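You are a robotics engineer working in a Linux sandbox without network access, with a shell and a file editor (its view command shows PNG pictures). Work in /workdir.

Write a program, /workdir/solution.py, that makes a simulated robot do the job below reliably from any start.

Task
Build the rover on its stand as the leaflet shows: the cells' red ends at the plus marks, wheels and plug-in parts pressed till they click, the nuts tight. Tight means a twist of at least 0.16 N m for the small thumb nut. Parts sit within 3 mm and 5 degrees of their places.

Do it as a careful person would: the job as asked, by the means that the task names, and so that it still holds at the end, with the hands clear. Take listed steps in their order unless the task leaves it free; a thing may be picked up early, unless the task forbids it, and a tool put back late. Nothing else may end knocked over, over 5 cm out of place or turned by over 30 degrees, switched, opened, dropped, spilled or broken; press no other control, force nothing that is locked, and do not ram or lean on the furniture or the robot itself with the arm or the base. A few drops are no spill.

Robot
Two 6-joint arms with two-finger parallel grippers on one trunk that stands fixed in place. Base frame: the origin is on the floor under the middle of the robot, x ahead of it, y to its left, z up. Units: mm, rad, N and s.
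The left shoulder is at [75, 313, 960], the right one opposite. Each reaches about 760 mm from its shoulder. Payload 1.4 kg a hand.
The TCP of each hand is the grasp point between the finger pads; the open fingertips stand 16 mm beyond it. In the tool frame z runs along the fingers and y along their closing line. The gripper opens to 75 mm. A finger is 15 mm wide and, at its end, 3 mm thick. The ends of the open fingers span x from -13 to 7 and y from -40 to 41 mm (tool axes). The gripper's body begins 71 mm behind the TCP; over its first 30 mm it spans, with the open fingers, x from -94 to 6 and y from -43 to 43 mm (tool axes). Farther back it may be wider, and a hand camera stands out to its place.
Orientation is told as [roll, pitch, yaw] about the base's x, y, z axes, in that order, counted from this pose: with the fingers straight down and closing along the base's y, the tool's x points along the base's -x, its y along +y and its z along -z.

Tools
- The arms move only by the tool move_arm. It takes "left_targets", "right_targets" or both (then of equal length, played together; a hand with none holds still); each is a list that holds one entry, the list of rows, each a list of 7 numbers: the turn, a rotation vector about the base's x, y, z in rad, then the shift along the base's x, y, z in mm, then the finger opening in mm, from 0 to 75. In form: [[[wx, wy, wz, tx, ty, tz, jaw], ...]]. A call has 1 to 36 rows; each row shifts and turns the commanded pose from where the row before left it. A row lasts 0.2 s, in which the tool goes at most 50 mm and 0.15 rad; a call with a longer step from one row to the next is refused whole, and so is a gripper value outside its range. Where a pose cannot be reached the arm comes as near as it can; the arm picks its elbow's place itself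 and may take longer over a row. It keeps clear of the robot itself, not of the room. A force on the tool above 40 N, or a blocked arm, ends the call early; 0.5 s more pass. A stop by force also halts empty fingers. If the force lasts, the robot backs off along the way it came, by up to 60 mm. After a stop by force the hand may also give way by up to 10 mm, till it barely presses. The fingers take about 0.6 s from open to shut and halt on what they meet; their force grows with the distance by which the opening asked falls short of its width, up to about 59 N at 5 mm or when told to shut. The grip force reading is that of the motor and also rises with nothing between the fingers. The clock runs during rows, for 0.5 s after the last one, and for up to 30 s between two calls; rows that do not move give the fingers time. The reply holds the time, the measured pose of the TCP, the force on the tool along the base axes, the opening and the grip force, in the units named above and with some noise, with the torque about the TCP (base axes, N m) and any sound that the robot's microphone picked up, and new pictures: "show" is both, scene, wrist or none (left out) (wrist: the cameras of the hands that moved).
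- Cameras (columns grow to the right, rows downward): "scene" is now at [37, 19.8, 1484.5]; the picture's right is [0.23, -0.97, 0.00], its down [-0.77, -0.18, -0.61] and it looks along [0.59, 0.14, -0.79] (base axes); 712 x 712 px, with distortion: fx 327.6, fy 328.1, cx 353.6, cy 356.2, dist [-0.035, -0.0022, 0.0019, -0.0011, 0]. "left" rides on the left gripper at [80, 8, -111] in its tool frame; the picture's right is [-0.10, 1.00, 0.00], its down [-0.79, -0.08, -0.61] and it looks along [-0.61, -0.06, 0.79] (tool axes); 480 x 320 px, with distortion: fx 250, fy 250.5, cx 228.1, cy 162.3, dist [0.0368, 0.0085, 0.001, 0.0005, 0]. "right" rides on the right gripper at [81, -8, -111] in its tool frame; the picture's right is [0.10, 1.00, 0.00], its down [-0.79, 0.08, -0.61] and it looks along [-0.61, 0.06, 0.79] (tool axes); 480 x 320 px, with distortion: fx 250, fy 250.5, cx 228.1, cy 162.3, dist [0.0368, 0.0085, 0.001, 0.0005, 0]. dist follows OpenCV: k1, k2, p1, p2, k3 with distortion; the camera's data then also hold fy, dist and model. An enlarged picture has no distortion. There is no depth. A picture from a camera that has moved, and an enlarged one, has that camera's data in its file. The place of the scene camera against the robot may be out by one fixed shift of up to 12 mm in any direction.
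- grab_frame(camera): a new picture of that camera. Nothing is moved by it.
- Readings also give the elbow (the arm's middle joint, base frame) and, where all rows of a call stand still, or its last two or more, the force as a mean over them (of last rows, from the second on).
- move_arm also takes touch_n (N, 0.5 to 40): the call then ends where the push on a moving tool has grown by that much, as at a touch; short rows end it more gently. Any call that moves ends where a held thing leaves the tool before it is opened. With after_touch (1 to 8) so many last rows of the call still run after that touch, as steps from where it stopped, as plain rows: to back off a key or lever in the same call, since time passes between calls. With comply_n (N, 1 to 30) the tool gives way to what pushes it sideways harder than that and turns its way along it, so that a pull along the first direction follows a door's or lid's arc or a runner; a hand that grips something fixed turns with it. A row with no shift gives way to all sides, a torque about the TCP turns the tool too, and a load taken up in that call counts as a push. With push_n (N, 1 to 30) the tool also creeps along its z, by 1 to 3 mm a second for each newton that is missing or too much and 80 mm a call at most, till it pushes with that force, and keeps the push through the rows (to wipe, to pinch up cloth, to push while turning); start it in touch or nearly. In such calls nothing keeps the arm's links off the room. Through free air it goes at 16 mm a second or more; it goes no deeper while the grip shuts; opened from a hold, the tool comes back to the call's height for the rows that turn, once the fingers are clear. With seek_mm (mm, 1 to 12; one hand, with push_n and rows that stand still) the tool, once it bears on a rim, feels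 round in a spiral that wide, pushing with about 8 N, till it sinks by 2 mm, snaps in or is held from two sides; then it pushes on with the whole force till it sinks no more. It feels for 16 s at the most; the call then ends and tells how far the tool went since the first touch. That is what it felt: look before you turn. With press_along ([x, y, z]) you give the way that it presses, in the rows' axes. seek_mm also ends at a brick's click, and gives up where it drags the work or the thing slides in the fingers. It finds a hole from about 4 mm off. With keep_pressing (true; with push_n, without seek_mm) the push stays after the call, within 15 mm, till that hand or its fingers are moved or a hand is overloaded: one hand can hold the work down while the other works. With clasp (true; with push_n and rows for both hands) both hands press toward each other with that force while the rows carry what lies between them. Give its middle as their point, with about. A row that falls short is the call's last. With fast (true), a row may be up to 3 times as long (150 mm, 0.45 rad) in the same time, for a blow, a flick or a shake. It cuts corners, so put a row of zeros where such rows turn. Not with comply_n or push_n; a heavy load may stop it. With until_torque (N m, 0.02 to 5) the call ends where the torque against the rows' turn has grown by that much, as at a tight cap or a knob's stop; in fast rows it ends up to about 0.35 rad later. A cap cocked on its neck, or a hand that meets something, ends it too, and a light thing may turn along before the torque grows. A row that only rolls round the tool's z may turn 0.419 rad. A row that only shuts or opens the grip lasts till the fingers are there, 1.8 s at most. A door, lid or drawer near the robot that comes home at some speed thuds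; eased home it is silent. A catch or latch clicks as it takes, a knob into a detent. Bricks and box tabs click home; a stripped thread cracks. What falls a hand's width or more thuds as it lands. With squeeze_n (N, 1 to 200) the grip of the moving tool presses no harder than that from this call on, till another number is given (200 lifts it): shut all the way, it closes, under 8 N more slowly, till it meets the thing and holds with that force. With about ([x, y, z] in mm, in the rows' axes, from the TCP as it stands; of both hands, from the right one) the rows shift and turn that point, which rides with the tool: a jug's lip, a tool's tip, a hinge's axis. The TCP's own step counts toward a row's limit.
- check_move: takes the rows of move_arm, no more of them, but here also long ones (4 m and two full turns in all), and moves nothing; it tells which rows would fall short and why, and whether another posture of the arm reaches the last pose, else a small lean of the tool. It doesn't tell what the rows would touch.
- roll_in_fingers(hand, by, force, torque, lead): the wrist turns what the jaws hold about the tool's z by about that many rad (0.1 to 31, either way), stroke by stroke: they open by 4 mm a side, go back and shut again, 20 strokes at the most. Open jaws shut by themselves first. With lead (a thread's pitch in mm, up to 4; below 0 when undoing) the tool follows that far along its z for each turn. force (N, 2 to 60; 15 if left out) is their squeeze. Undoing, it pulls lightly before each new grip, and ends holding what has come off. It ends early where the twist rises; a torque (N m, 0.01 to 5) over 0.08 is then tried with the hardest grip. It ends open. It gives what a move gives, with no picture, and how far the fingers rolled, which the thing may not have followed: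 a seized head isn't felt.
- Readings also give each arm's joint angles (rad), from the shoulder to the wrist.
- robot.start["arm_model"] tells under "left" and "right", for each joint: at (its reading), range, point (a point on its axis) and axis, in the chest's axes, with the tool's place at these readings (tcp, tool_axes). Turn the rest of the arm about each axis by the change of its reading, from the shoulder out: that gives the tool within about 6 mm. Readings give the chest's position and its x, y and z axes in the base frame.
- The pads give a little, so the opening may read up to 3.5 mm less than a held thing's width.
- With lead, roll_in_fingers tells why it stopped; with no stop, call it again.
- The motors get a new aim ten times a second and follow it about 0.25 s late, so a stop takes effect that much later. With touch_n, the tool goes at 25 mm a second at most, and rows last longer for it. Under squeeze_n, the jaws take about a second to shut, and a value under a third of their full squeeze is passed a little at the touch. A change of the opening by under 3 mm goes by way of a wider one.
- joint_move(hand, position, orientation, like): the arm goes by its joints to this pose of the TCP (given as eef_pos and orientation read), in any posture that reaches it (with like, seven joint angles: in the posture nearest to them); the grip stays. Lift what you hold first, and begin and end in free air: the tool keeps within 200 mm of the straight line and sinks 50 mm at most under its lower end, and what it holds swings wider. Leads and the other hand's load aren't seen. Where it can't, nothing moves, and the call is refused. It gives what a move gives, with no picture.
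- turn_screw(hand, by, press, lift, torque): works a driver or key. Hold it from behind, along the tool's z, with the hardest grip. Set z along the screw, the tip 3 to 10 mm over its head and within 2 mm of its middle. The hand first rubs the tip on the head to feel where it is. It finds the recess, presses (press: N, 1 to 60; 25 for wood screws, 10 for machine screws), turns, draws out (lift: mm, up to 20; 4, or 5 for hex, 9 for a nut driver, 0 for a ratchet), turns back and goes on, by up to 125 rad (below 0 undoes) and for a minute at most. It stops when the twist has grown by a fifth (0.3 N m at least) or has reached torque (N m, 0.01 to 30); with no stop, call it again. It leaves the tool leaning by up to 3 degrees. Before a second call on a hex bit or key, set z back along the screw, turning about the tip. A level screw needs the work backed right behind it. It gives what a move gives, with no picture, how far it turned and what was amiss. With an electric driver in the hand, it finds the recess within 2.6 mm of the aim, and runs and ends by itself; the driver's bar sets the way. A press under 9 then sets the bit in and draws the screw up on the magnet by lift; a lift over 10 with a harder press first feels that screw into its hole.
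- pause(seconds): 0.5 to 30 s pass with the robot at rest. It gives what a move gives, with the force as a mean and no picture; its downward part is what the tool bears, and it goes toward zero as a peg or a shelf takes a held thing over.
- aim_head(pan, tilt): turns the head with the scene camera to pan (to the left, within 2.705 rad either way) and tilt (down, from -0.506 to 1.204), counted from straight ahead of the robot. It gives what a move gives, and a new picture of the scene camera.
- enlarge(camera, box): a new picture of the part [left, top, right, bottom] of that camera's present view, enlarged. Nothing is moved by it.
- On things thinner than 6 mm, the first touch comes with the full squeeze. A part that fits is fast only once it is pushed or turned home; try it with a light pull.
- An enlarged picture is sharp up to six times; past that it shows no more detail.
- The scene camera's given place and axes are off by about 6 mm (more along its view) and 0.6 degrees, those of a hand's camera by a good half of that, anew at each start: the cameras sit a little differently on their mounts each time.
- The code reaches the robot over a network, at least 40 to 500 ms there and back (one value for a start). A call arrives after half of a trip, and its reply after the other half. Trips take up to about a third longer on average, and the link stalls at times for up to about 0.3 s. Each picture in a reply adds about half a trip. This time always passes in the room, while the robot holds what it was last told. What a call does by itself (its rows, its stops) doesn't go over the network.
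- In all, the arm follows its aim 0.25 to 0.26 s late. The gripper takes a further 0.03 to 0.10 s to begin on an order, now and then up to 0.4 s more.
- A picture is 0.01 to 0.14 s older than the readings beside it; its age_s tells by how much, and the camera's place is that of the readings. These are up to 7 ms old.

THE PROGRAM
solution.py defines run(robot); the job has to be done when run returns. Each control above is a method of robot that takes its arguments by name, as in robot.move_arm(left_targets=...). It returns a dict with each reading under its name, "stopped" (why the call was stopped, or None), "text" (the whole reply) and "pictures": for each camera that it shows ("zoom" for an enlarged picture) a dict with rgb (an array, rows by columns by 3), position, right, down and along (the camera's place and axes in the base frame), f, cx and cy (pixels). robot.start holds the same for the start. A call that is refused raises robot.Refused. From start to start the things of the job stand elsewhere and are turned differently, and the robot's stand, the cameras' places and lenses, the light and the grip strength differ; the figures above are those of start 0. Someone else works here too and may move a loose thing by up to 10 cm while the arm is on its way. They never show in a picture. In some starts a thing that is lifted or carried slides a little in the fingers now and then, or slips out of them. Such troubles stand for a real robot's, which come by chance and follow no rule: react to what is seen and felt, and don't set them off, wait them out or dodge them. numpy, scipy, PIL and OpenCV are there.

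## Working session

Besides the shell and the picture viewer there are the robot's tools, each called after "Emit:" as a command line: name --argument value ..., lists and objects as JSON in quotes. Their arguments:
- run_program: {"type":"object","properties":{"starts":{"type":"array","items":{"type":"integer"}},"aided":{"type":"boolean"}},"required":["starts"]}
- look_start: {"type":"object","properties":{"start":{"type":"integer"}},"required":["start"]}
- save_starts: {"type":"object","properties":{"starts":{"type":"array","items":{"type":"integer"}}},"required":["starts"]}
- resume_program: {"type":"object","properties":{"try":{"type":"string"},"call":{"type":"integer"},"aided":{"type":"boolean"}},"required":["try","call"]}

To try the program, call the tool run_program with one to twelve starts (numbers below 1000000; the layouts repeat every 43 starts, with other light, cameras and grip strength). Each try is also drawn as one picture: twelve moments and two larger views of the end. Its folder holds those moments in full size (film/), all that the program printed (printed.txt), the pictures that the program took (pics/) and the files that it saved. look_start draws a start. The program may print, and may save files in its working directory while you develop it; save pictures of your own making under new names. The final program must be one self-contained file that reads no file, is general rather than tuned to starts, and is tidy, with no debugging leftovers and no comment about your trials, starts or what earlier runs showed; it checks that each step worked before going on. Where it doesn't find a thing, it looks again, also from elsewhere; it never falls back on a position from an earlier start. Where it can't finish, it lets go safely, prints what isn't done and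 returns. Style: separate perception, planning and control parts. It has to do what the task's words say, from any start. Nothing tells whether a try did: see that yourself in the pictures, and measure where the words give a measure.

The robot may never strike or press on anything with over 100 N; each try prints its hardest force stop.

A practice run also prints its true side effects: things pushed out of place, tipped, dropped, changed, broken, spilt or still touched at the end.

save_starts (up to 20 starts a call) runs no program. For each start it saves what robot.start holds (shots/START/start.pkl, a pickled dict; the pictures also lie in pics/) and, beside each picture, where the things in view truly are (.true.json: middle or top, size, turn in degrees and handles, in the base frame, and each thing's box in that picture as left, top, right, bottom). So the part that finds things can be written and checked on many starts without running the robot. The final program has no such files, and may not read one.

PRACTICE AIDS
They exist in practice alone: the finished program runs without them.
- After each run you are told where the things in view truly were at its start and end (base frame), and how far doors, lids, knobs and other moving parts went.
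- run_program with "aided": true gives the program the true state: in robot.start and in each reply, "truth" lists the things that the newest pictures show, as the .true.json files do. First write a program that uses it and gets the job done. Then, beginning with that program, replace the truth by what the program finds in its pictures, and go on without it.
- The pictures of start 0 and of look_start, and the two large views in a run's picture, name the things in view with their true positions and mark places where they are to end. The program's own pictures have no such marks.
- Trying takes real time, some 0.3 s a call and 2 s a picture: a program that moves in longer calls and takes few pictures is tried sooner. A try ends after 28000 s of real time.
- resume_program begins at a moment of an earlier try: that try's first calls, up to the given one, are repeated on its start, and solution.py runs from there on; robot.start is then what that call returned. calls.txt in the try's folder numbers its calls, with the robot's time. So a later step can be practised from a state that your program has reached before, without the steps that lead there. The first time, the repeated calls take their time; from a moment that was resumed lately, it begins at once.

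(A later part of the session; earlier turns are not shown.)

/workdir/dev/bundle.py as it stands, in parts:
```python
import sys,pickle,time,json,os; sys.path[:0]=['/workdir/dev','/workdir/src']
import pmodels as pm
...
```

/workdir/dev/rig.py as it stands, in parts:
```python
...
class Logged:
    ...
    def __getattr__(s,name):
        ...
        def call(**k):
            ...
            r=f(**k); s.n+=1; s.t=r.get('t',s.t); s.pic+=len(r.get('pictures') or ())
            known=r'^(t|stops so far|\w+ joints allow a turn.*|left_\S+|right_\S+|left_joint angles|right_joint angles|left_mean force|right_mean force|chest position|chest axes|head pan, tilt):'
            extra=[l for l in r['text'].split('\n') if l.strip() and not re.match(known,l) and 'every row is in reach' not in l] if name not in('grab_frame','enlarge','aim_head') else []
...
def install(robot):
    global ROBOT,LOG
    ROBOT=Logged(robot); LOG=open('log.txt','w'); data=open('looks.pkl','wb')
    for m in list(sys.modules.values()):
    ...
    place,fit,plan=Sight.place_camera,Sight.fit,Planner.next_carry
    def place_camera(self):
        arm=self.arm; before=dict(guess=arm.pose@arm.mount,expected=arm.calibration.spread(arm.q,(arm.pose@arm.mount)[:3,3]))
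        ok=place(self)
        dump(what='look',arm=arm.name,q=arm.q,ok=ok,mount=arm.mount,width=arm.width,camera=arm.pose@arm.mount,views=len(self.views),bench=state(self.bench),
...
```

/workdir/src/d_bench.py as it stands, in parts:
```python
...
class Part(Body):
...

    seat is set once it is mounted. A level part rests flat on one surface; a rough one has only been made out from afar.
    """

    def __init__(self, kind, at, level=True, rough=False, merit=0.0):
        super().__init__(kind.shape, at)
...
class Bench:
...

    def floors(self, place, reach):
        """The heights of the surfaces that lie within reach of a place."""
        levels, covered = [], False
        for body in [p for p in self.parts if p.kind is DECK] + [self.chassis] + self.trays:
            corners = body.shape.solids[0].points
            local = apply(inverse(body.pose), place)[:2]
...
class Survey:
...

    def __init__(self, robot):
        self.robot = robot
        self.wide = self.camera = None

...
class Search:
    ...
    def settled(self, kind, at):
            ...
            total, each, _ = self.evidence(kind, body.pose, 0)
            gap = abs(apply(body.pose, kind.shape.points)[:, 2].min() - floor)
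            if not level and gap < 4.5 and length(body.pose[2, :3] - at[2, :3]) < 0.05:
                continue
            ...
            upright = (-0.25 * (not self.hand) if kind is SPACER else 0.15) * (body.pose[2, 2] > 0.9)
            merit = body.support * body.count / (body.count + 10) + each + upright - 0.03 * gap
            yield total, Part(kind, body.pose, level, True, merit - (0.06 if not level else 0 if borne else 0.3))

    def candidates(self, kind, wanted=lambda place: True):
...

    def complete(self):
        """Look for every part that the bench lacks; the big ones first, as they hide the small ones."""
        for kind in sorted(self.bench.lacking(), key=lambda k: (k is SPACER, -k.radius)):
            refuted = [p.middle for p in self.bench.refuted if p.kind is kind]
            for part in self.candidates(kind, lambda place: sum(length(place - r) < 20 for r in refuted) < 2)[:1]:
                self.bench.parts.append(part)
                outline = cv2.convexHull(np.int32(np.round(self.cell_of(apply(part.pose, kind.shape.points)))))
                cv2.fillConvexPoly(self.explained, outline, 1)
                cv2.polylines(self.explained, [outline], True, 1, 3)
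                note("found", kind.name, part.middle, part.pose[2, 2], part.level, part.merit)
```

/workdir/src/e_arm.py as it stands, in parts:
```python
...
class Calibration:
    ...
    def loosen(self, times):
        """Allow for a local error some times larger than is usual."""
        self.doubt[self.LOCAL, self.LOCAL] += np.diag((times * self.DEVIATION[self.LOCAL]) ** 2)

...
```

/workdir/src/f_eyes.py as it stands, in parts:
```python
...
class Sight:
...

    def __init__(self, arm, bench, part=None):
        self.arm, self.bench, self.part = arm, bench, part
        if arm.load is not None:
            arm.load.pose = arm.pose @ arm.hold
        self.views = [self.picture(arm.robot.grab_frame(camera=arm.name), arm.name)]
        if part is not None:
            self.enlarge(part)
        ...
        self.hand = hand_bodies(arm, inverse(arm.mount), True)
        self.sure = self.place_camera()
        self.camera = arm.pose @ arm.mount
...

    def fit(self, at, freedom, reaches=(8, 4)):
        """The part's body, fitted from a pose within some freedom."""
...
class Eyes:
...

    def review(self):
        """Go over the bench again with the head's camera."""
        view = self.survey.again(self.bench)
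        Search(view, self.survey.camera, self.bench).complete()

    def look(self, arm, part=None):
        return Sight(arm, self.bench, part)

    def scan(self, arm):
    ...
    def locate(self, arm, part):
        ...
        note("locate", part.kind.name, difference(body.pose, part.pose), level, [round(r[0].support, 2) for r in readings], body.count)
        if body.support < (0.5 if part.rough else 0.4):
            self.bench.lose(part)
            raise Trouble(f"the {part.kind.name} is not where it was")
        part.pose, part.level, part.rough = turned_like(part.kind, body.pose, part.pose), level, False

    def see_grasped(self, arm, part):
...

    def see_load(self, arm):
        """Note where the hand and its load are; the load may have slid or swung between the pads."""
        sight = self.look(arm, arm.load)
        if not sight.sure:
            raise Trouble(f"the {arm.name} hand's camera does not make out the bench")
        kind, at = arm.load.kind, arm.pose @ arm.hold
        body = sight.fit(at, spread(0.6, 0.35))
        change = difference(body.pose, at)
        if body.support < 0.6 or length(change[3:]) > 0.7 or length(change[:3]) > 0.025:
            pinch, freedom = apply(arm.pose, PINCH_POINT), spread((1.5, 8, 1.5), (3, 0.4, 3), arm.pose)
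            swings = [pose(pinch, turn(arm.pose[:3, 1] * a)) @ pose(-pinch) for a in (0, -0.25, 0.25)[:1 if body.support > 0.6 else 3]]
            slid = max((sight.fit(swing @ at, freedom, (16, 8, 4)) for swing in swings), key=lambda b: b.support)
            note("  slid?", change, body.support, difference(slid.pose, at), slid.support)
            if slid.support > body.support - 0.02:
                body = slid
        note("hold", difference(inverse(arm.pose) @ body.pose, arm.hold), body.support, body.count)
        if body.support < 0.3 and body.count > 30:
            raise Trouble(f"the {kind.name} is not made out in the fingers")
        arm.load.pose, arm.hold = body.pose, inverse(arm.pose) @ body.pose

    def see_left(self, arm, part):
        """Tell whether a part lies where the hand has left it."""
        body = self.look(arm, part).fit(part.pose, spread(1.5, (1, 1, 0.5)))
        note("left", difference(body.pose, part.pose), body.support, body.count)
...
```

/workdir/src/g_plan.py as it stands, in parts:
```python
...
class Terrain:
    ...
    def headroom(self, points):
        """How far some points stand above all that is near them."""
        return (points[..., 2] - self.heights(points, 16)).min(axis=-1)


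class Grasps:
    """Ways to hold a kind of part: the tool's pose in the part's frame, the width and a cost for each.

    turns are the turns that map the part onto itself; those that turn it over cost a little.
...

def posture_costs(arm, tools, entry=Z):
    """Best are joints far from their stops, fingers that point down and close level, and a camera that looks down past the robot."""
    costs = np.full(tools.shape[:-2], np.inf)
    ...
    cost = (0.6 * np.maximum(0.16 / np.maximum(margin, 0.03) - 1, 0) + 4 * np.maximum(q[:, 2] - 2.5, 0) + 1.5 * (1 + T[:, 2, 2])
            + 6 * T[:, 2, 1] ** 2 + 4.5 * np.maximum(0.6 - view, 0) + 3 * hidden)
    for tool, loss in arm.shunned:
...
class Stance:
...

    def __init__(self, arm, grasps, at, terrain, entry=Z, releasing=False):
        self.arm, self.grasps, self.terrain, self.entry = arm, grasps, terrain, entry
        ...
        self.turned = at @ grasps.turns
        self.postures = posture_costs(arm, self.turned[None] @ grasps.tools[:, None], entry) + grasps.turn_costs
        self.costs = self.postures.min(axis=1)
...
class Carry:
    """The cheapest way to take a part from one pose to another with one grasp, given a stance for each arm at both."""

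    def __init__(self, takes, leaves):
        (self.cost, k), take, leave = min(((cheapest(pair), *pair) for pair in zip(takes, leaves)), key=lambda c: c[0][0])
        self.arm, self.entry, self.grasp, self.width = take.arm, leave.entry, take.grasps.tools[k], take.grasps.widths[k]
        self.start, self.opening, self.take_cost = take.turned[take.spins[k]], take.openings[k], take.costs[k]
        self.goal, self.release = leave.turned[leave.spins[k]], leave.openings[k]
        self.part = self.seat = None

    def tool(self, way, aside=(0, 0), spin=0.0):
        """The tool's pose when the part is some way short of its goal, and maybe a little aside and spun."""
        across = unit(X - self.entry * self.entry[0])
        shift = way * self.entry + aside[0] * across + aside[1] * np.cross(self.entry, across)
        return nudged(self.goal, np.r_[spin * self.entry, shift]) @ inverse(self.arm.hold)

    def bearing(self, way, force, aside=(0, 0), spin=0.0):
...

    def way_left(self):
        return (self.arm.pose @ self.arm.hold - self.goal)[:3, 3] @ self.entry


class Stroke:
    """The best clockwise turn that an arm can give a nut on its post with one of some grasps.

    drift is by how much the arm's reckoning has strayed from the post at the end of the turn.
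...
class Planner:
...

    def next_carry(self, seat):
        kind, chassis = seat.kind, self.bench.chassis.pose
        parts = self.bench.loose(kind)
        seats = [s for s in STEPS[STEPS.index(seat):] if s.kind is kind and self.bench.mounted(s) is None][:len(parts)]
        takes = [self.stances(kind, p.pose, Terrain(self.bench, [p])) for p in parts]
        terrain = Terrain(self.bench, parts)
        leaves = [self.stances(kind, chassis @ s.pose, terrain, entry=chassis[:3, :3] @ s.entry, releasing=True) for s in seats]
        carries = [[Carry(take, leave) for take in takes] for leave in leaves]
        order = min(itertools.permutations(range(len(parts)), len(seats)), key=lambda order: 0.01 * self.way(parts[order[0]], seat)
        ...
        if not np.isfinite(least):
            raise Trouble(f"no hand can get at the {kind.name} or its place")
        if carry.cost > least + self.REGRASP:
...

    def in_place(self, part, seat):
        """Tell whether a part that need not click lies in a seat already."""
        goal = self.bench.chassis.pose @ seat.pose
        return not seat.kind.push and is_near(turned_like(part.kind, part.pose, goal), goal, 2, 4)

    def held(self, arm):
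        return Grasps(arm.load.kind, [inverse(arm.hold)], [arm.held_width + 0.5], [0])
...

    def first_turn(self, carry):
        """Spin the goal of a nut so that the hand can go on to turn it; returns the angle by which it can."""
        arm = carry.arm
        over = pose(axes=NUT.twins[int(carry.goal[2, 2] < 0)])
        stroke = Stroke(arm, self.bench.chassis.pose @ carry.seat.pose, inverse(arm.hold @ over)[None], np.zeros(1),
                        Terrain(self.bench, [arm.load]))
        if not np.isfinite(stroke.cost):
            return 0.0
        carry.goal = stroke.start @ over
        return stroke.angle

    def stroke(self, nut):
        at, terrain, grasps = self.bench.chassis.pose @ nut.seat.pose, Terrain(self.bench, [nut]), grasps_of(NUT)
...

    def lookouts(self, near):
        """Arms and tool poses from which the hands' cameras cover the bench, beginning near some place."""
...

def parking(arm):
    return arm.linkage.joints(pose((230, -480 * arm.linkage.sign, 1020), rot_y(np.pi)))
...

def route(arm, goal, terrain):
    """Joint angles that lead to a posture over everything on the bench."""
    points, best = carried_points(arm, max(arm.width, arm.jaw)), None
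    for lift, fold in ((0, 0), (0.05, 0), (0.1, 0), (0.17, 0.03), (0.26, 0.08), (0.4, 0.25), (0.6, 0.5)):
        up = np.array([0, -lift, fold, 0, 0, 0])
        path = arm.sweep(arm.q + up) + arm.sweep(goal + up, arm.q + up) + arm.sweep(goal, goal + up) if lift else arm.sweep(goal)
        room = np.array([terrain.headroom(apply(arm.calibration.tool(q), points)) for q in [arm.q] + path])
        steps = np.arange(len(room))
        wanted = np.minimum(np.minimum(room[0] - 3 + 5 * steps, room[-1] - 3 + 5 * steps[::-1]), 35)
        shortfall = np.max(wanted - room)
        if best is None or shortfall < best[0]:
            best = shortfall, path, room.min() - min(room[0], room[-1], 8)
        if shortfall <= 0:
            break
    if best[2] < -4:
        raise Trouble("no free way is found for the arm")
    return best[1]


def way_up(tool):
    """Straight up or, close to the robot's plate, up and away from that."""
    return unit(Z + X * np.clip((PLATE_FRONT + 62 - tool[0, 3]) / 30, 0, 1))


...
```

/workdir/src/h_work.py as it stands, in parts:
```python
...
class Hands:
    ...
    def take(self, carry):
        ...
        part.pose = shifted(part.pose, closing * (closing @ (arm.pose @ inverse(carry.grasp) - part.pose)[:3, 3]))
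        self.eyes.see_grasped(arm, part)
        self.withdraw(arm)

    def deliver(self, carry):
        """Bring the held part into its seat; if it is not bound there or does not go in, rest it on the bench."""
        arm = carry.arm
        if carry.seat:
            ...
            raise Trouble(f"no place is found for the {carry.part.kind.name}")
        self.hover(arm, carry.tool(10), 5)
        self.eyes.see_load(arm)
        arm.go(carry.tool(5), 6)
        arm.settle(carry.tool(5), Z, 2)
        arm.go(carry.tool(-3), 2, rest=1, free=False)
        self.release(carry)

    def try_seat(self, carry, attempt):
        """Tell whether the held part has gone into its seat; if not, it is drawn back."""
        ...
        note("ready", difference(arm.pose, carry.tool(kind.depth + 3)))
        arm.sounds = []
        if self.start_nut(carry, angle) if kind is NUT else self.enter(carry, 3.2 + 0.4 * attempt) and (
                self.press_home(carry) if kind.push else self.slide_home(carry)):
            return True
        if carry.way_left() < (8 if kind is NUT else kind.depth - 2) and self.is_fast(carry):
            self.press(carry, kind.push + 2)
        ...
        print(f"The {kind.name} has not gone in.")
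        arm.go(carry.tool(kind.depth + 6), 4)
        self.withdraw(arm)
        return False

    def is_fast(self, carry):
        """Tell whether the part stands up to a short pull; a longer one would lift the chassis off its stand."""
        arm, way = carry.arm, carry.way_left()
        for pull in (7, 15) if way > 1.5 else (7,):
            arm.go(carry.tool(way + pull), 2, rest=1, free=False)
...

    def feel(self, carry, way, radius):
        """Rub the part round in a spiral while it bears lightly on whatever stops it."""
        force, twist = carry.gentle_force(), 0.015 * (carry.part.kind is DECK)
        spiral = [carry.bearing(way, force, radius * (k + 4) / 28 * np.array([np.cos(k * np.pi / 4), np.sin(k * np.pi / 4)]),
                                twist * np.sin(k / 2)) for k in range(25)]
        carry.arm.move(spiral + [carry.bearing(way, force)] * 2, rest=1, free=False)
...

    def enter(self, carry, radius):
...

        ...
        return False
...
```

```bash
cd /workdir; cat > tmp/e1.py <<'E'
import sys; sys.path.insert(0,'/workdir/dev')
from ed import *
# models
sub(B,'''cylinder(10, 4.5, 14.5, NYLON),
               lathe([(13.4, 14.5), (13.4, 25.5), (12.7, 26.2)], NYLON, 32)],
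    upright_pinches(0, (21, 22.5, 24), X, 27)''','''cylinder(10, 4.5, 14.5, NYLON, shiny=True),
               lathe([(13.4, 14.5), (13.4, 25.5), (12.7, 26.2)], NYLON, 32, shiny=True)],
    upright_pinches(0, (23, 24.5), X, 27)''')
sub(B,'cylinder(10.6, 7, 11.8, PLUG),\n               lathe([(10.4, 11.8), (10.4, 23.8),','cylinder(10.4, 7, 11.8, PLUG),\n               lathe([(10.45, 11.8), (10.45, 23.8),')
# bench
sub(D,'''    def floors(self, place, reach):
        """The heights of the surfaces that lie within reach of a place."""
        levels, covered = [], False
        for body in [p for p in self.parts if p.kind is DECK] + [self.chassis] + self.trays:
''','''    def boards(self):
        """The things whose first solid is a board on which parts may lie, the highest first."""
        return [p for p in self.parts if p.kind is DECK] + [self.chassis] + self.trays

    def overlap(self, points):
        """How deep some points reach into a board."""
        planes = [b.shape.planes[:b.shape.face_ranges[0][1]] @ inverse(b.pose) for b in self.boards()]
        return max(0.0, *(-(points @ p[:, :3].T + p[:, 3]).max(axis=1).min() for p in planes))

    def floors(self, place, reach):
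        """The heights of the surfaces that lie within reach of a place."""
        levels, covered = [], False
        for body in self.boards():
''')
sub(D,'''            gap = abs(apply(body.pose, kind.shape.points)[:, 2].min() - floor)
''','''            corners = apply(body.pose, kind.shape.points)
            gap = abs(corners[:, 2].min() - floor)
''')
sub(D,'''upright - 0.03 * gap
''','''upright - 0.03 * gap
            merit -= 0.08 * max(self.bench.overlap(corners) - 1.5, 0)
''')
sub(D,'''    def complete(self):
        """Look for every part that the bench lacks; the big ones first, as they hide the small ones."""''','''    def complete(self, least=1.05):
        """Look for every part that the bench lacks; the big ones first, as they hide the small ones."""''')
sub(D,'''< 20 for r in refuted) < 2)[:1]:
                self.bench.parts.append(part)
                outline = cv2.convexHull(np.int32(np.round(self.cell_of(apply(part.pose, kind.shape.points)))))
                cv2.fillConvexPoly(self.explained, outline, 1)
                cv2.polylines(self.explained, [outline], True, 1, 3)
                note("found", kind.name, part.middle, part.pose[2, 2], part.level, part.merit)
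''','''< 20 for r in refuted) < 2)[:1]:
                note("found" if part.merit > least else "doubted", kind.name, part.middle, part.pose[2, 2], part.level, part.merit)
                if part.merit > least:
                    self.bench.parts.append(part)
                    outline = cv2.convexHull(np.int32(np.round(self.cell_of(apply(part.pose, kind.shape.points)))))
                    cv2.fillConvexPoly(self.explained, outline, 1)
                    cv2.polylines(self.explained, [outline], True, 1, 3)
''')
sub(D,'''    seat is set once it is mounted. A level part rests flat on one surface; a rough one has only been made out from afar.
    """

    def __init__(self, kind, at, level=True, rough=False, merit=0.0):''','''    seat is set once it is mounted. A level part rests flat on one surface; a rough one has only been made out from afar,
    the more surely the higher its merit.
    """

    def __init__(self, kind, at, level=True, rough=False, merit=0.0):''')
# eyes
sub(F,'''    def review(self):
        """Go over the bench again with the head's camera."""
        view = self.survey.again(self.bench)
        Search(view, self.survey.camera, self.bench).complete()

    def look(self, arm, part=None):
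        return Sight(arm, self.bench, part)
''','''    def review(self, **options):
        """Go over the bench again with the head's camera."""
        view = self.survey.again(self.bench)
        Search(view, self.survey.camera, self.bench).complete(**options)

    def look(self, arm, part=None):
        """A sight; if the camera cannot be placed in it, a second one for which the arm has been given time to come to rest."""
        sight = Sight(arm, self.bench, part, (0, 5))
        if sight.sure:
            return sight
        arm.read(arm.robot.pause(seconds=1))
        return Sight(arm, self.bench, part, (0, 12))
''')
sub(F,'''    def __init__(self, arm, bench, part=None):
        self.arm, self.bench, self.part = arm, bench, part''','''    def __init__(self, arm, bench, part, loosenings):
        self.arm, self.bench, self.part = arm, bench, part''')
sub(F,'self.sure = self.place_camera()','self.sure = self.place_camera(loosenings)')
cut(F,'    def place_camera(self):','    def fit(self, at','''    def place_camera(self, loosenings):
        """Fit the camera to the known things, within ever wider bounds; tell whether they bear it out."""
        arm, bench = self.arm, self.bench
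        guess, doubt = arm.pose @ arm.mount, arm.calibration.doubt
        bodies = [Body(b.shape, b.pose, weight=b.weight) for b in bench.fixtures()] + self.hand
        bodies += [Body(p.shape, p.pose, weight=0 if p is self.part or p.rough else 0.5) for p in bench.parts if p is not arm.load]
        if arm.load is not None:
            bodies.append(Body(arm.load.shape, inverse(arm.mount) @ arm.hold, riding=True, weight=0))
        for times in loosenings:
            arm.calibration.loosen(times)
            expected = arm.calibration.spread(arm.q, guess[:3, 3])
            reach = 1.8 * self.views[0].f * np.sqrt(np.trace(expected[:3, :3]) + np.trace(expected[3:, 3:]) / 200 ** 2)
            coarse = Fit(self.views[:1], guess, expected, bodies)
            coarse.slide(np.clip(reach, 10, 50)).refine((24, 16, 16, 12, 6) if reach > 50 else (16, 12, 6) if reach > 16 else (8, 4))
            fit = Fit(self.views, guess, expected, bodies)
            fit.eye.pose = coarse.camera
            fit.refine((5, 3, 2))
            if fit.eye.support > 0.45 + 0.01 * times and fit.eye.count > 40 + 15 * times:
                note("  look", arm.name[0], difference(fit.camera, guess), fit.eye.support, fit.eye.count, times or "")
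                arm.calibration.learn(arm.q, arm.mount, fit.camera, fit.eye.doubt)
                return True
        note("  look FAILED", arm.name[0], difference(fit.camera, guess), fit.eye.support, fit.eye.count)
        arm.calibration.doubt = doubt
        return False

''')
sub(E,'''        self.doubt[self.LOCAL, self.LOCAL] += np.diag((times * self.DEVIATION[self.LOCAL]) ** 2)''','''        self.doubt = self.doubt + np.diag(np.r_[np.zeros(18), times * self.DEVIATION[self.LOCAL]] ** 2)''')
sub(F,'''        if body.support < (0.5 if part.rough else 0.4):
            self.bench.lose(part)
''','''        if body.support < (0.5 if part.rough and part.merit < 1.3 else 0.3):
            if body.count < 25 and not part.rough:
                arm.shunned.append((arm.pose, 2.0))
                part.rough = True
                raise Trouble(f"the {part.kind.name} is hidden from the {arm.name} hand's camera")
            self.bench.lose(part)
''')
sub(F,'''        part.pose, part.level, part.rough = turned_like(part.kind, body.pose, part.pose), level, False
''','''        part.pose, part.level, part.rough, part.merit = turned_like(part.kind, body.pose, part.pose), level, False, 0.0
''')
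cut(F,'    def see_load(self, arm):','    def see_left(self','''    def see_load(self, arm):
        """Note where the hand and its load are, which may have slid or swung between the pads; tell whether both are made out."""
        sight = self.look(arm, arm.load)
        if not sight.sure:
            return False
        at = arm.pose @ arm.hold
        body = sight.fit(at, spread(0.6, 0.35))
        change = difference(body.pose, at)
        moved = length(change[3:]) > 0.7 or length(change[:3]) > 0.025
        if moved or body.support < 0.6:
            pinch, freedom = apply(arm.pose, PINCH_POINT), spread((1.5, 8, 1.5), (3, 0.4, 3), arm.pose)
            swings = [pose(pinch, turn(arm.pose[:3, 1] * a)) @ pose(-pinch) for a in (0, -0.25, 0.25)[:1 if body.support > 0.6 else 3]]
            slid = max((sight.fit(swing @ at, freedom, (16, 8, 4)) for swing in swings), key=lambda b: b.support)
            note("  slid?", change, body.support, difference(slid.pose, at), slid.support)
            if slid.support > body.support + (-0.02 if moved else 0.08):
                body = slid
        note("hold", difference(inverse(arm.pose) @ body.pose, arm.hold), body.support, body.count)
        if body.support < 0.3 and body.count > 30:
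            return False
        arm.load.pose, arm.hold = body.pose, inverse(arm.pose) @ body.pose
        return True

''')
# planning
sub(G,'''        return (points[..., 2] - self.heights(points, 16)).min(axis=-1)
''','''        return (points[..., 2] - self.heights(points, 16)).min(axis=-1)

    def room(self, points):
        """Like the headroom, but a wall beside the points only counts by how near it is."""
        return np.maximum(points[..., 2] - self.heights(points, 16), self.clearance(points) - 8).min(axis=-1)
''')
cut(G,'def route(arm, goal, terrain):','def way_up(tool)','''def route(arm, goal, terrain):
    """Joint angles that lead to a posture over everything on the bench, and not much higher."""
    points, rated = carried_points(arm, max(arm.width, arm.jaw)), []
    ups = [np.array([0, -lift, fold, 0, 0, 0])
           for lift, fold in ((0, 0), (0.05, 0), (0.1, 0), (0.17, 0.03), (0.26, 0.08), (0.4, 0.25), (0.6, 0.5))]
    for first, last in sorted((pair for pair in np.ndindex(len(ups), len(ups)) if np.ptp(pair) < 3), key=sum):
        corners = [arm.q] + [arm.q + ups[first]] * (first > 0) + [goal + ups[last]] * (last > 0) + [goal]
        path = [q for start, end in zip(corners, corners[1:]) for q in arm.sweep(end, start)]
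        tools = np.array([arm.calibration.tool(q) for q in [arm.q] + path])
        tools = np.concatenate([np.linspace(a, b, 4, endpoint=False) for a, b in zip(tools, tools[1:])] + [tools[-1:]])
        room = terrain.room(points @ np.swapaxes(tools[:, :3, :3], 1, 2) + tools[:, None, :3, 3])
        way = np.r_[0, np.cumsum(np.linalg.norm(np.diff(tools[:, :3, 3], axis=0), axis=1))]
        wanted = np.minimum(np.minimum(room[0] + 0.2 * way, room[-1] + 0.2 * (way[-1] - way)) - 4, 30)
        rated.append((np.sum(np.maximum(wanted - room, 0) ** 2), room.min() - min(room[0], room[-1], 8), path))
        if rated[-1][0] < 5:
            break
    _, spare, path = min(rated, key=lambda r: r[0] + 1e4 * (r[1] < -4))
    if spare < -4:
        raise Trouble("no free way is found for the arm")
    return path


''')
sub(G,'''def posture_costs(arm, tools, entry=Z):
    """Best are joints far from their stops, fingers that point down and close level, and a camera that looks down past the robot."""''','''def posture_costs(arm, tools, entry=Z, fine=False):
    """Best are joints far from their stops, fingers that point down and close level, and a camera that looks down past the robot.

    For fine work it matters more that the camera looks down, since it tells distances along its view poorly.
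    """''')
sub(G,'4.5 * np.maximum(0.6 - view, 0) + 3 * hidden)','4.5 * np.maximum(0.6 - view, 0) + 10 * fine * np.maximum(0.5 - view, 0) + 6 * hidden)')
sub(G,'''    def __init__(self, arm, grasps, at, terrain, entry=Z, releasing=False):''','''    def __init__(self, arm, grasps, at, terrain, entry=Z, releasing=False):''')
sub(G,'''grasps.tools[:, None], entry) + grasps.turn_costs''','''grasps.tools[:, None], entry, releasing) + grasps.turn_costs''')
cut(G,'    def next_carry(self, seat):','        seats = [s for s in STEPS','''    def next_carry(self, seat):
        kind, chassis = seat.kind, self.bench.chassis.pose
        takes = {p: self.stances(kind, p.pose, Terrain(self.bench, [p])) for p in self.bench.loose(kind)}
        parts = [p for p, stances in takes.items() if any(np.isfinite(cheapest([s])[0]) for s in stances)]
        if not parts:
            raise Trouble(f"no hand can get at the {kind.name}")
        takes = [takes[p] for p in parts]
''')
sub(G,'''        takes = [self.stances(kind, p.pose, Terrain(self.bench, [p])) for p in parts]
        terrain = Terrain(self.bench, parts)''','''        terrain = Terrain(self.bench, parts)''')
sub(G,'f"no hand can get at the {kind.name} or its place"','f"no hand can get at the place of the {kind.name}"')
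cut(G,'    def lookouts(self, near):','def parking(arm)','''    def lookout(self, place):
        """The arm and the tool pose that serve best to look at a place from above, or None."""
        terrain, rated = Terrain(self.bench), []
        axes = [pose(axes=rot_z(yaw) @ rot_y(np.pi + lean) @ rot_z(roll))
                for yaw, lean, roll in itertools.product(np.arange(12) * np.pi / 6, (0, 0.3, 0.6), np.arange(12) * np.pi / 6)]
        for arm in self.arms:
            tools = pose(place) @ np.array(axes) @ pose(-apply(arm.mount, (0, -50, 250)))
            costs = posture_costs(arm, tools) + 3 * tools[:, 2, :3] @ arm.mount[:3, 2]
            rated += [(costs[k], arm, tools[k]) for k in np.argsort(costs)[:40]
                      if np.isfinite(costs[k]) and terrain.headroom(apply(tools[k], hand_points(WIDEST_JAW))) > 25]
        return min(rated, key=lambda r: r[0])[1:] if rated else None

    def scan_places(self, near):
        """Places whose surroundings cover the bench, beginning near some place."""
        middle = np.r_[self.bench.chassis.pose[:2, 3], self.bench.level]
        return sorted((middle + (x, y, 0) for x in (-90, 90) for y in (-400, -200, 0, 200, 400)), key=lambda p: length((p - near)[:2]))


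''')
sub(G,'''    def way_left(self):
        return (self.arm.pose @ self.arm.hold - self.goal)[:3, 3] @ self.entry
''','''    def way_left(self):
        return (self.arm.pose @ self.arm.hold - self.goal)[:3, 3] @ self.entry

    def aside(self):
        """How far the part is beside its way in."""
        return self.across() @ (self.arm.pose @ self.arm.hold - self.goal)[:3, 3]
''')
sub(G,'''    def tool(self, way, aside=(0, 0), spin=0.0):
        """The tool's pose when the part is some way short of its goal, and maybe a little aside and spun."""
        across = unit(X - self.entry * self.entry[0])
        shift = way * self.entry + aside[0] * across + aside[1] * np.cross(self.entry, across)
        return nudged(self.goal, np.r_[spin * self.entry, shift]) @ inverse(self.arm.hold)
''','''    def across(self):
        """Two directions square to the way in."""
        first = unit(X - self.entry * self.entry[0])
        return np.array([first, np.cross(self.entry, first)])

    def tool(self, way, aside=(0, 0), spin=0.0):
        """The tool's pose when the part is some way short of its goal, and maybe a little aside and spun."""
        return nudged(self.goal, np.r_[spin * self.entry, way * self.entry + aside @ self.across()]) @ inverse(self.arm.hold)
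''')
sub(G,'''        return not seat.kind.push and is_near(turned_like(part.kind, part.pose, goal), goal, 2, 4)''','''        at = turned_like(part.kind, part.pose, goal)
        if part.kind is NUT:
            return is_near(at, shifted(goal, np.clip((at - goal)[2, 3], 0, NUT.depth) * Z), 2, 6)
        return not seat.kind.push and is_near(at, goal, 2, 4)''')
# control
sub(H,'''        self.hover(arm, carry.tool(10), 5)
        self.eyes.see_load(arm)
''','''        self.hover(arm, carry.tool(10), 5)
        self.check_load(arm)
''')
sub(H,'''        self.eyes.see_load(arm)
        if not is_near(arm.hold, hold, 3, 4):
            return False
        arm.go(carry.tool(kind.depth + 4), 6)
        self.eyes.see_load(arm)
''','''        self.check_load(arm)
        if not is_near(arm.hold, hold, 3, 4):
            return False
        arm.go(carry.tool(kind.depth + 4), 6)
        self.check_load(arm)
''')
sub(H,'''    def deliver(self, carry):''','''    def check_load(self, arm):
        if not self.eyes.see_load(arm):
            raise Trouble(f"the {arm.name} hand's camera does not make out the {arm.load.kind.name} or the bench")

    def deliver(self, carry):''')
sub(H,'''        arm.sounds = []
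        if self.start_nut(carry, angle) if kind is NUT else self.enter(carry, 3.2 + 0.4 * attempt) and (
                self.press_home(carry) if kind.push else self.slide_home(carry)):
            return True
''','''        arm.sounds, carry.engaged = [], True
        if self.start_nut(carry, angle, 2 + 0.6 * attempt) if kind is NUT else self.enter(carry, 3.5 + 0.7 * attempt) and (
                self.press_home(carry) if kind.push else self.slide_home(carry)):
            return True
''')
sub(H,'''        arm.go(carry.tool(kind.depth + 6), 4)
        self.withdraw(arm)
''','''        arm.go(carry.tool(kind.depth + 6), 4)
        carry.engaged = False
        self.withdraw(arm)
''')
sub(G,'''        self.part = self.seat = None
''','''        self.part, self.seat, self.engaged = None, None, False
''')
sub(G,'''    """The cheapest way to take a part from one pose to another with one grasp, given a stance for each arm at both."""
''','''    """The cheapest way to take a part from one pose to another with one grasp, given a stance for each arm at both.

    engaged tells that the part may have entered its seat.
    """
''')
sub(H,'''        arm, way = carry.arm, carry.way_left()
        for pull''','''        arm, way = carry.arm, max(carry.way_left(), 0)
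        for pull''')
cut(H,'    def feel(self, carry, way, radius):','    def enter(self','''    def feel(self, carry, way, radius):
        """Rub the part round in a spiral while it bears lightly on whatever stops it; the aim allows for where it has strayed."""
        force, twist, middle = carry.gentle_force(), 0.015 * (carry.part.kind is DECK), np.clip(-0.7 * carry.aside(), -2, 2)
        spiral = [carry.bearing(way, force, middle + radius * (k + 4) / 28 * np.array([np.cos(k * np.pi / 4), np.sin(k * np.pi / 4)]),
                                twist * np.sin(k / 2)) for k in range(25)]
        carry.arm.move(spiral + [carry.bearing(way, force, middle), carry.bearing(way, force)], rest=1, free=False)
        note("felt", difference(carry.arm.pose, carry.tool(0)))

''')
cut(H,'    def slide_home(self, carry):','    def press(self','''    def slide_home(self, carry):
        arm = carry.arm
        arm.go(carry.tool(-3), 3, rest=1, free=False)
        for again in (True, False):
            self.eyes.see_load(arm)
            note("seen", difference(arm.pose @ arm.hold, carry.goal))
            if is_near(arm.pose @ arm.hold, carry.goal, 6.5 if carry.part.kind is SPACER else 2.5, 3.5) and carry.way_left() < 3.5:
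                return True
            if again:
                self.feel(carry, -2, 2)
                arm.go(carry.tool(-2), 3, free=False)
        return False

''')
cut(H,'    def press_home(self, carry):','    def release(self','''    def press_home(self, carry):
        """Press ever harder till the part clicks; if it is all but home, the fingertips may be what holds it up."""
        regrips = 0
        for more in (0, 4, 8, 11):
            if more and carry.way_left() < 4.5 and carry.entry[2] > 0.9 and regrips < 2:
                self.grip_higher(carry, 2.0)
                regrips += 1
            elif more:
                self.feel(carry, carry.way_left() - 2, 3.5)
            if self.press(carry, carry.part.kind.push + more):
                return True
        return False

    def grip_higher(self, carry, rise):
        """Shift the fingers up on a part that stands in its seat."""
        arm, before = carry.arm, carry.arm.pose
        arm.load, hold = None, arm.hold
        arm.grip(carry.release, rest=1)
        arm.settle(shifted(before, (rise + 0.4) * Z), 0 * Z, 0.8, 3)
        arm.grip(0, self.SQUEEZE, rest=2)
        arm.load, arm.hold = carry.part, inverse(shifted(before, Z * (arm.pose - before)[2, 3])) @ before @ hold
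        note("regrip", difference(arm.pose, before), arm.width)

    def start_nut(self, carry, angle, radius):
        """Set the nut on its post and give it a first turn."""
        arm, way = carry.arm, self.NUT_REST - 1
        self.lean(carry, way)
        self.feel(carry, way, radius)
        turns = np.linspace(0, -angle, int(angle / 0.14) + 2)[1:]
        arm.move([carry.bearing(way, carry.gentle_force(), spin=a) for a in turns] + [carry.bearing(way, 0, spin=-angle)], free=False)
        carry.goal = nudged(carry.goal, np.r_[-angle * Z, 0 * Z])
        self.eyes.see_load(arm)
        note("seen", difference(arm.pose @ arm.hold, carry.goal))
        return is_near(spun_like(NUT, arm.pose @ arm.hold, carry.goal), shifted(carry.goal, (self.NUT_REST - 0.6) * Z), 2.2, 6)

''')
sub(H,'''        if arm.load is not None:
            part, arm.load = arm.load, None
            arm.grip(0, self.SQUEEZE, rest=3)
''','''        if arm.load is not None and carry.engaged:
            arm.load.pose, arm.load.rough, arm.load = shifted(carry.goal, max(carry.way_left(), 0) * carry.entry), True, None
            arm.grip(carry.release, rest=1)
        elif arm.load is not None:
            part, arm.load = arm.load, None
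            arm.grip(0, self.SQUEEZE, rest=3)
''')
sub(H,'''        """Leave the busy hand empty and clear of the bench."""''','''        """Leave the busy hand empty and clear of the bench; a part that may have entered its seat is let go there."""''')
cut(H,'    ATTEMPTS = 14','\n\n    def __init__(self, robot)','    ATTEMPTS = 18')
cut(H,'    def scan(self, near, kind=None):','    def bring(self, seat)','''    def look_down_on(self, place):
        """Bring a hand's camera over a place; returns its arm, or None if neither gets there."""
        lookout = self.planner.lookout(place)
        if lookout is not None:
            arm, tool = lookout
            self.hands.use(arm)
            arm.jaw = WIDEST_JAW
            with contextlib.suppress(Trouble):
                self.hands.travel(arm, arm.calibration.joints(tool))
                return arm
        return None

    def scan(self, near, kind=None):
        """Look over the bench with the hands' cameras till it lacks no part, or none of one kind."""
        for place in self.planner.scan_places(near):
            if not any(kind in (None, k) for k in self.bench.lacking()):
                return
            arm = self.look_down_on(place)
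            if arm is not None:
                self.eyes.scan(arm)

    def find(self, kind):
        """Look for the parts of some kind that have got lost; one at least has to be known."""
        if kind not in self.bench.lacking():
            return
        near = self.carry.part.middle if self.carry else self.bench.chassis.pose[:3, 3]
        self.hands.use(None)
        self.eyes.review()
        self.scan(near, kind)
        if not self.bench.loose(kind):
            self.hands.use(None)
            self.eyes.review(least=0.8)
        if not self.bench.loose(kind):
            self.bench.refuted = []
            raise Trouble(f"the {kind.name} is nowhere to be seen")

    def reconsider(self, seat):
        """Look again, from near, at the loose parts that belong in a seat or seem to lie in its way."""
        place = (self.bench.chassis.pose @ seat.pose)[:3, 3]
        for part in [p for p in self.bench.parts if p.seat is None and (p.kind is seat.kind or p.rough and length(p.middle - place) < 120)]:
            part.rough, arm = True, self.look_down_on(part.middle)
            if arm is None:
                self.bench.lose(part)
            else:
                self.eyes.locate(arm, part)

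''')
sub(H,'''        carry = self.carry = self.planner.next_carry(seat)
''','''        try:
            carry = self.carry = self.planner.next_carry(seat)
        except Trouble:
            self.reconsider(seat)
            raise
''')
sub(H,'''        elif self.planner.confirm(carry):
            self.hands.take(carry)
            self.hands.deliver(carry)
''','''        elif self.planner.confirm(carry):
            self.hands.take(carry)
            self.hands.deliver(carry)
''')
E
python3 tmp/e1.py && python3 - <<'E'
import sys; sys.path.insert(0,'/workdir/dev')
from ed import *
R='/workdir/dev/rig.py'
sub(R,"    def place_camera(self):","    def place_camera(self,*a):")
sub(R,"ok=place(self)","ok=place(self,*a)")
sub(R,"            known=r'","""            if name in('move_arm','pause'):
                a='left' if 'left_targets' in k else 'right'; rows=np.array(k.get(a+'_targets',[[[0]*7]])[0])
                TRACE.write(f"{s.n} t{s.t} {a[0]} rows {len(rows)} sum {np.round(rows[:,:6].sum(0),2).tolist()} jaw {rows[-1,6]:.0f} pos {r.get(a+'_eef_pos')} ori {r.get(a+'_orientation')} F {r.get(a+'_wrist_force')} w {r.get(a+'_gripper_width')}\\n"); TRACE.flush()
            known=r'""")
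sub(R,"    global ROBOT,LOG\n","    global ROBOT,LOG,TRACE\n    TRACE=open('trace.txt','w')\n")
E
python3 dev/build.py && python3 dev/lint.py | head -30; python3 tmp/t_route.py 20/10 124 129
```

```text
undefined a in top
undefined k in top
undefined x in top
undefined y in top
undefined z in top
undefined name in top
undefined s in top
undefined y0 in top
undefined y1 in top
undefined side in top
unused local a in lathe
unused local mean in lathe
unused local z in finger_shape
unused local y0 in finger_shape
unused local y1 in finger_shape
unused local good in on_edges
unused local total in candidates
unused local axes in loads
unused local middles in loads
unused local pinch in see_load
unused local close in clearance
unused local chassis in next_carry
unused local terrain in next_carry
unused local leave in next_carry
unused local y0 in free_places
unused local cramped in free_places
unused local terrain in lookout
unused local force in lean
unused local twist in feel
unused local way in press
[425. -15. 826.] [20, 24, 29, 34, 38] [8, 8, 8, 8, 8, 8, 8, 8, 8, 8, 8]
[428. -18. 849.] [43, 47, 52, 56, 61] [8, 8, 8, 8, 8, 8, 8, 8, 8, 8, 8]
[430. -20. 873.] [66, 70, 75, 79, 84] [8, 8, 8, 8, 8, 8, 8, 8, 8, 8, 8]
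[431. -22. 897.] [88, 90, 89, 90, 91] [8, 8, 8, 8, 8, 8, 8, 8, 8, 8, 8]
[460.  -4. 903.] [93, 94, 91, 77, 77] [8, 8, 8, 8, 8, 8, 8, 8, 8, 8, 8]
[488.  16. 911.] [79, 81, 84, 78, 79] [8, 8, 8, 8, 8, 8, 8, 8, 8, 8, 8]
[515.  38. 919.] [81, 83, 84, 87, 98] [8, 8, 8, 8, 8, 8, 8, 8, 8, 8, 8]
[541.  61. 927.] [119, 121, 123, 125, 127] [8, 8, 8, 8, 8, 8, 8, 8, 8, 8, 8]
[566.  87. 937.] [131, 143, 167, 173, 175] [8, 8, 8, 8, 8, 8, 8, 8, 8, 8, 8]
[590. 115. 948.] [177, 180, 177, 179, 184] [8, 8, 8, 8, 8, 8, 8, 8, 8, 8, 8]
[613. 145. 959.] [191, 189, 189, 189, 193] [8, 8, 8, 8, 8, 8, 8, 8, 8, 8, 8]
[634. 178. 972.] [194, 188, 183, 178, 173] [8, 8, 8, 8, 8, 8, 8, 8, 8, 8, 8]
[641. 176. 950.] [168, 163, 158, 153, 147] [8, 8, 8, 8, 8, 8, 8, 8, 8, 8, 8]
[648. 175. 928.] [142, 138, 133, 128, 122] [8, 8, 8, 8, 8, 8, 8, 8, 8, 8, 8]
[654. 174. 905.] [117, 113, 108, 103, 98] [8, 8, 8, 8, 8, 8, 8, 8, 8, 8, 8]
[658. 173. 881.] [93, 88, 84, 79, 74] [8, 8, 8, 8, 8, 8, 8, 8, 8, 8, 8]
[662. 172. 857.] [-91, -98, -103, -109, -114] [8, 8, 8, 8, 8, 8, 8, 8, 8, 8, 8]
```

```bash
cd /workdir; cat > tmp/e2.py <<'E'
import sys; sys.path.insert(0,'/workdir/dev')
from ed import *
sub(G,'''        rated.append((np.sum(np.maximum(wanted - room, 0) ** 2), room.min() - min(room[0], room[-1], 8), path))
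        if rated[-1][0] < 5:
            break
''','''        shortfall = np.sum(np.maximum(wanted - room, 0) ** 2)
        rated.append((shortfall + 8 * (first + last), room.min() - min(room[0], room[-1], 8), path))
        if shortfall < 5:
            break
''')
cut(G,'    def in_place(self, part, seat):','    def held(self','''    def way_in(self, part, seat):
        """How far a part that has entered a seat has still to go; infinite if it lies elsewhere."""
        goal, entry = self.bench.chassis.pose @ seat.pose, self.bench.chassis.pose[:3, :3] @ seat.entry
        at = turned_like(part.kind, part.pose, goal)
        way = np.clip((at - goal)[:3, 3] @ entry, 0, part.kind.depth)
        return way if is_near(at, shifted(goal, way * entry), 2.5, 6) else np.inf

''')
cut(G,'    def first_turn(self, carry):','    def stroke(self','''    def first_turn(self, carry):
        """Spin the goal of a nut so that the hand can go on to turn it, and note by which angle it can."""
        arm = carry.arm
        over = pose(axes=NUT.twins[int(carry.goal[2, 2] < 0)])
        stroke = Stroke(arm, self.bench.chassis.pose @ carry.seat.pose, inverse(arm.hold @ over)[None], np.zeros(1),
                        Terrain(self.bench, [arm.load]))
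        carry.goal, carry.turn = (stroke.start @ over, stroke.angle) if np.isfinite(stroke.cost) else (carry.goal, 0.0)

''')
sub(G,'self.part, self.seat, self.engaged = None, None, False','self.part, self.seat, self.engaged, self.turn = None, None, False, 0.0')
sub(G,'    engaged tells that the part may have entered its seat.\n','    engaged tells that the part may have entered its seat; turn is the first turn that a nut is to get there.\n')
sub(H,'''        self.eyes.see_grasped(arm, part)
        self.withdraw(arm)
''','''        self.eyes.see_grasped(arm, part)
        if carry.engaged:
            carry.goal = turned_like(part.kind, carry.goal, part.pose)
        else:
            self.withdraw(arm)
''')
sub(H,'''        self.hover(arm, carry.tool(10), 5)
        self.check_load(arm)
''','''        self.hover(arm, carry.tool(10), 5)
        self.eyes.see_load(arm)
''')
cut(H,'    def try_seat(self, carry, attempt):','        if carry.way_left() < (8 if','''    def approach(self, carry):
        """Bring the held part before its seat; tell whether it still sits in the fingers as planned."""
        arm, kind, hold = carry.arm, carry.part.kind, carry.arm.hold
        if not self.planner.adjust(carry):
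            return False
        if kind is NUT:
            self.planner.first_turn(carry)
        self.hover(arm, carry.tool(kind.depth + 6), 5)
        self.check_load(arm)
        if not is_near(arm.hold, hold, 3, 4):
            return False
        arm.go(carry.tool(kind.depth + 4), 6)
        self.check_load(arm)
        arm.settle(carry.tool(kind.depth + 3), carry.entry, 0.7)
        note("ready", difference(arm.pose, carry.tool(kind.depth + 3)))
        return True

    def try_seat(self, carry, attempt):
        """Tell whether the held part has gone into its seat; if not, it is drawn back."""
        arm, kind, entered = carry.arm, carry.part.kind, carry.engaged
        if not (entered or self.approach(carry)):
            return False
        arm.sounds, carry.engaged = [], True
        if kind is NUT:
            if self.start_nut(carry, 2 + 0.6 * attempt):
                return True
        elif entered or self.enter(carry, 3.5 + 0.7 * attempt):
            if self.press_home(carry) if kind.push else self.slide_home(carry):
                return True
''')
sub(H,'''    def start_nut(self, carry, angle, radius):
        """Set the nut on its post and give it a first turn."""
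        arm, way = carry.arm, self.NUT_REST - 1''','''    def start_nut(self, carry, radius):
        """Set the nut on its post and give it a first turn."""
        arm, way, angle = carry.arm, self.NUT_REST - 1, carry.turn''')
sub(H,'''        regrips = 0
        for more in (0, 4, 8, 11):
            if more and carry.way_left() < 4.5 and carry.entry[2] > 0.9 and regrips < 2:
                self.grip_higher(carry, 2.0)
                regrips += 1
''','''        rises = [1.5, 2.0] if carry.entry[2] > 0.9 else []
        for more in (0, 4, 8, 11):
            if more and rises and carry.way_left() < 4:
                self.grip_higher(carry, rises.pop())
''')
sub(H,'''        if self.planner.in_place(carry.part, seat):
            carry.part.seat = seat
        elif self.planner.confirm(carry):
''','''        way = self.planner.way_in(carry.part, seat)
        carry.engaged = carry.seat is not None and np.isfinite(way)
        if not seat.kind.push and way < (np.inf if seat.kind is NUT else 2):
            carry.part.seat = seat
        elif self.planner.confirm(carry):
''')
E
python3 tmp/e2.py; python3 dev/build.py && python3 dev/lint.py | grep -v "unused local\|in top"; python3 tmp/t_route.py 20/10 124 129; python3 tmp/t_route2.py 20/4 75 2>&1 | tail -20; cat tmp/t_plan2.py
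```

```text
unknown attrs {'pause'}
never used set()
long lines 24
[425. -15. 826.] [20, 24, 29, 33, 38] [8, 8, 8, 8, 8, 8, 8, 8, 8, 8, 8]
[430. -20. 849.] [42, 47, 51, 55, 60] [8, 8, 8, 8, 8, 8, 8, 8, 8, 8, 8]
[433. -23. 872.] [64, 62, 60, 59, 59] [8, 8, 8, 8, 8, 8, 8, 8, 8, 8, 8]
[465.  -8. 869.] [58, 58, 56, 52, 43] [8, 8, 8, 8, 8, 8, 8, 8, 8, 8, 8]
[497.  10. 866.] [44, 50, 50, 37, 29] [8, 8, 8, 8, 8, 8, 8, 8, 8, 8, 8]
[528.  30. 864.] [29, 33, 43, 48, 54] [8, 8, 8, 8, 8, 8, 8, 8, 8, 8, 8]
[558.  53. 862.] [54, 54, 54, 54, 54] [8, 8, 8, 8, 8, 8, 8, 8, 8, 8, 8]
[588.  78. 861.] [54, 63, 66, 79, 93] [8, 8, 8, 8, 8, 8, 8, 8, 8, 8, 8]
[616. 106. 861.] [90, 90, 90, 91, 78] [8, 8, 8, 8, 8, 8, 8, 8, 8, 8, 8]
[644. 137. 861.] [74, 73, 73, -88, -88] [8, 8, 8, 8, 8, 8, 8, 8, 8, 8, 8]
[669. 171. 862.] [-94, -100, -101, -107, -113] [8, 8, 8, 8, 8, 8, 8, 8, 8, 8, 8]
left cost 0.9 w18 +12 +8 (14, 0, 37, 0.3) (17, 9, 37, 0.29) from [338. 228. 762.]
Traceback (most recent call last):
  File "/workdir/tmp/t_route2.py", line 5, in <module>
    s=sight(run,n,recs); r=s.rec; bench=s.bench; part=s.part
  File "/workdir/dev/replay.py", line 33, in sight
    s.views=[View(picture(run,k)) for k in range(r['pic']-r['views']+1,r['pic']+1)]
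                  ~~~~~~~^^^^^^^
  File "/workdir/dev/replay.py", line 21, in picture
    f=sorted(glob.glob(f'{rdir(run)}/pics/*.png'),key=lambda f:int(os.path.basename(f).split('_')[0]))[k-1]; p=json.load(open(f[:-3]+'json')); p['rgb']=cv2.imread(f)[...,::-1]; return p
      ~~~~~~~~~~~~~~~~~~~~~~~~~~~~~~~~~~~~~~~~~~~~~~~~~~~~~~~~~~~~~~~~~~~~~~~~~~~~~~~~~~~~~~~~~~~~~~~~^^^^^
IndexError: list index out of range
import sys,time; sys.path[:0]=['/workdir/dev']
from replay import *
for a in sys.argv[1:]:
    run,n,*steps=a.split(':'); P,seat=planner(run,int(n)); print(a)
    for k in map(int,steps):
      for _ in range(3):
        t=time.time()
        try: c=P.next_carry(STEPS[k])
        except Trouble as e: print(e); break
        print(' ',STEPS[k].name,fmt(c),f'{time.time()-t:.1f}s'); c.part.pose=c.goal; c.part.seat=c.seat
        if c.seat: break
```

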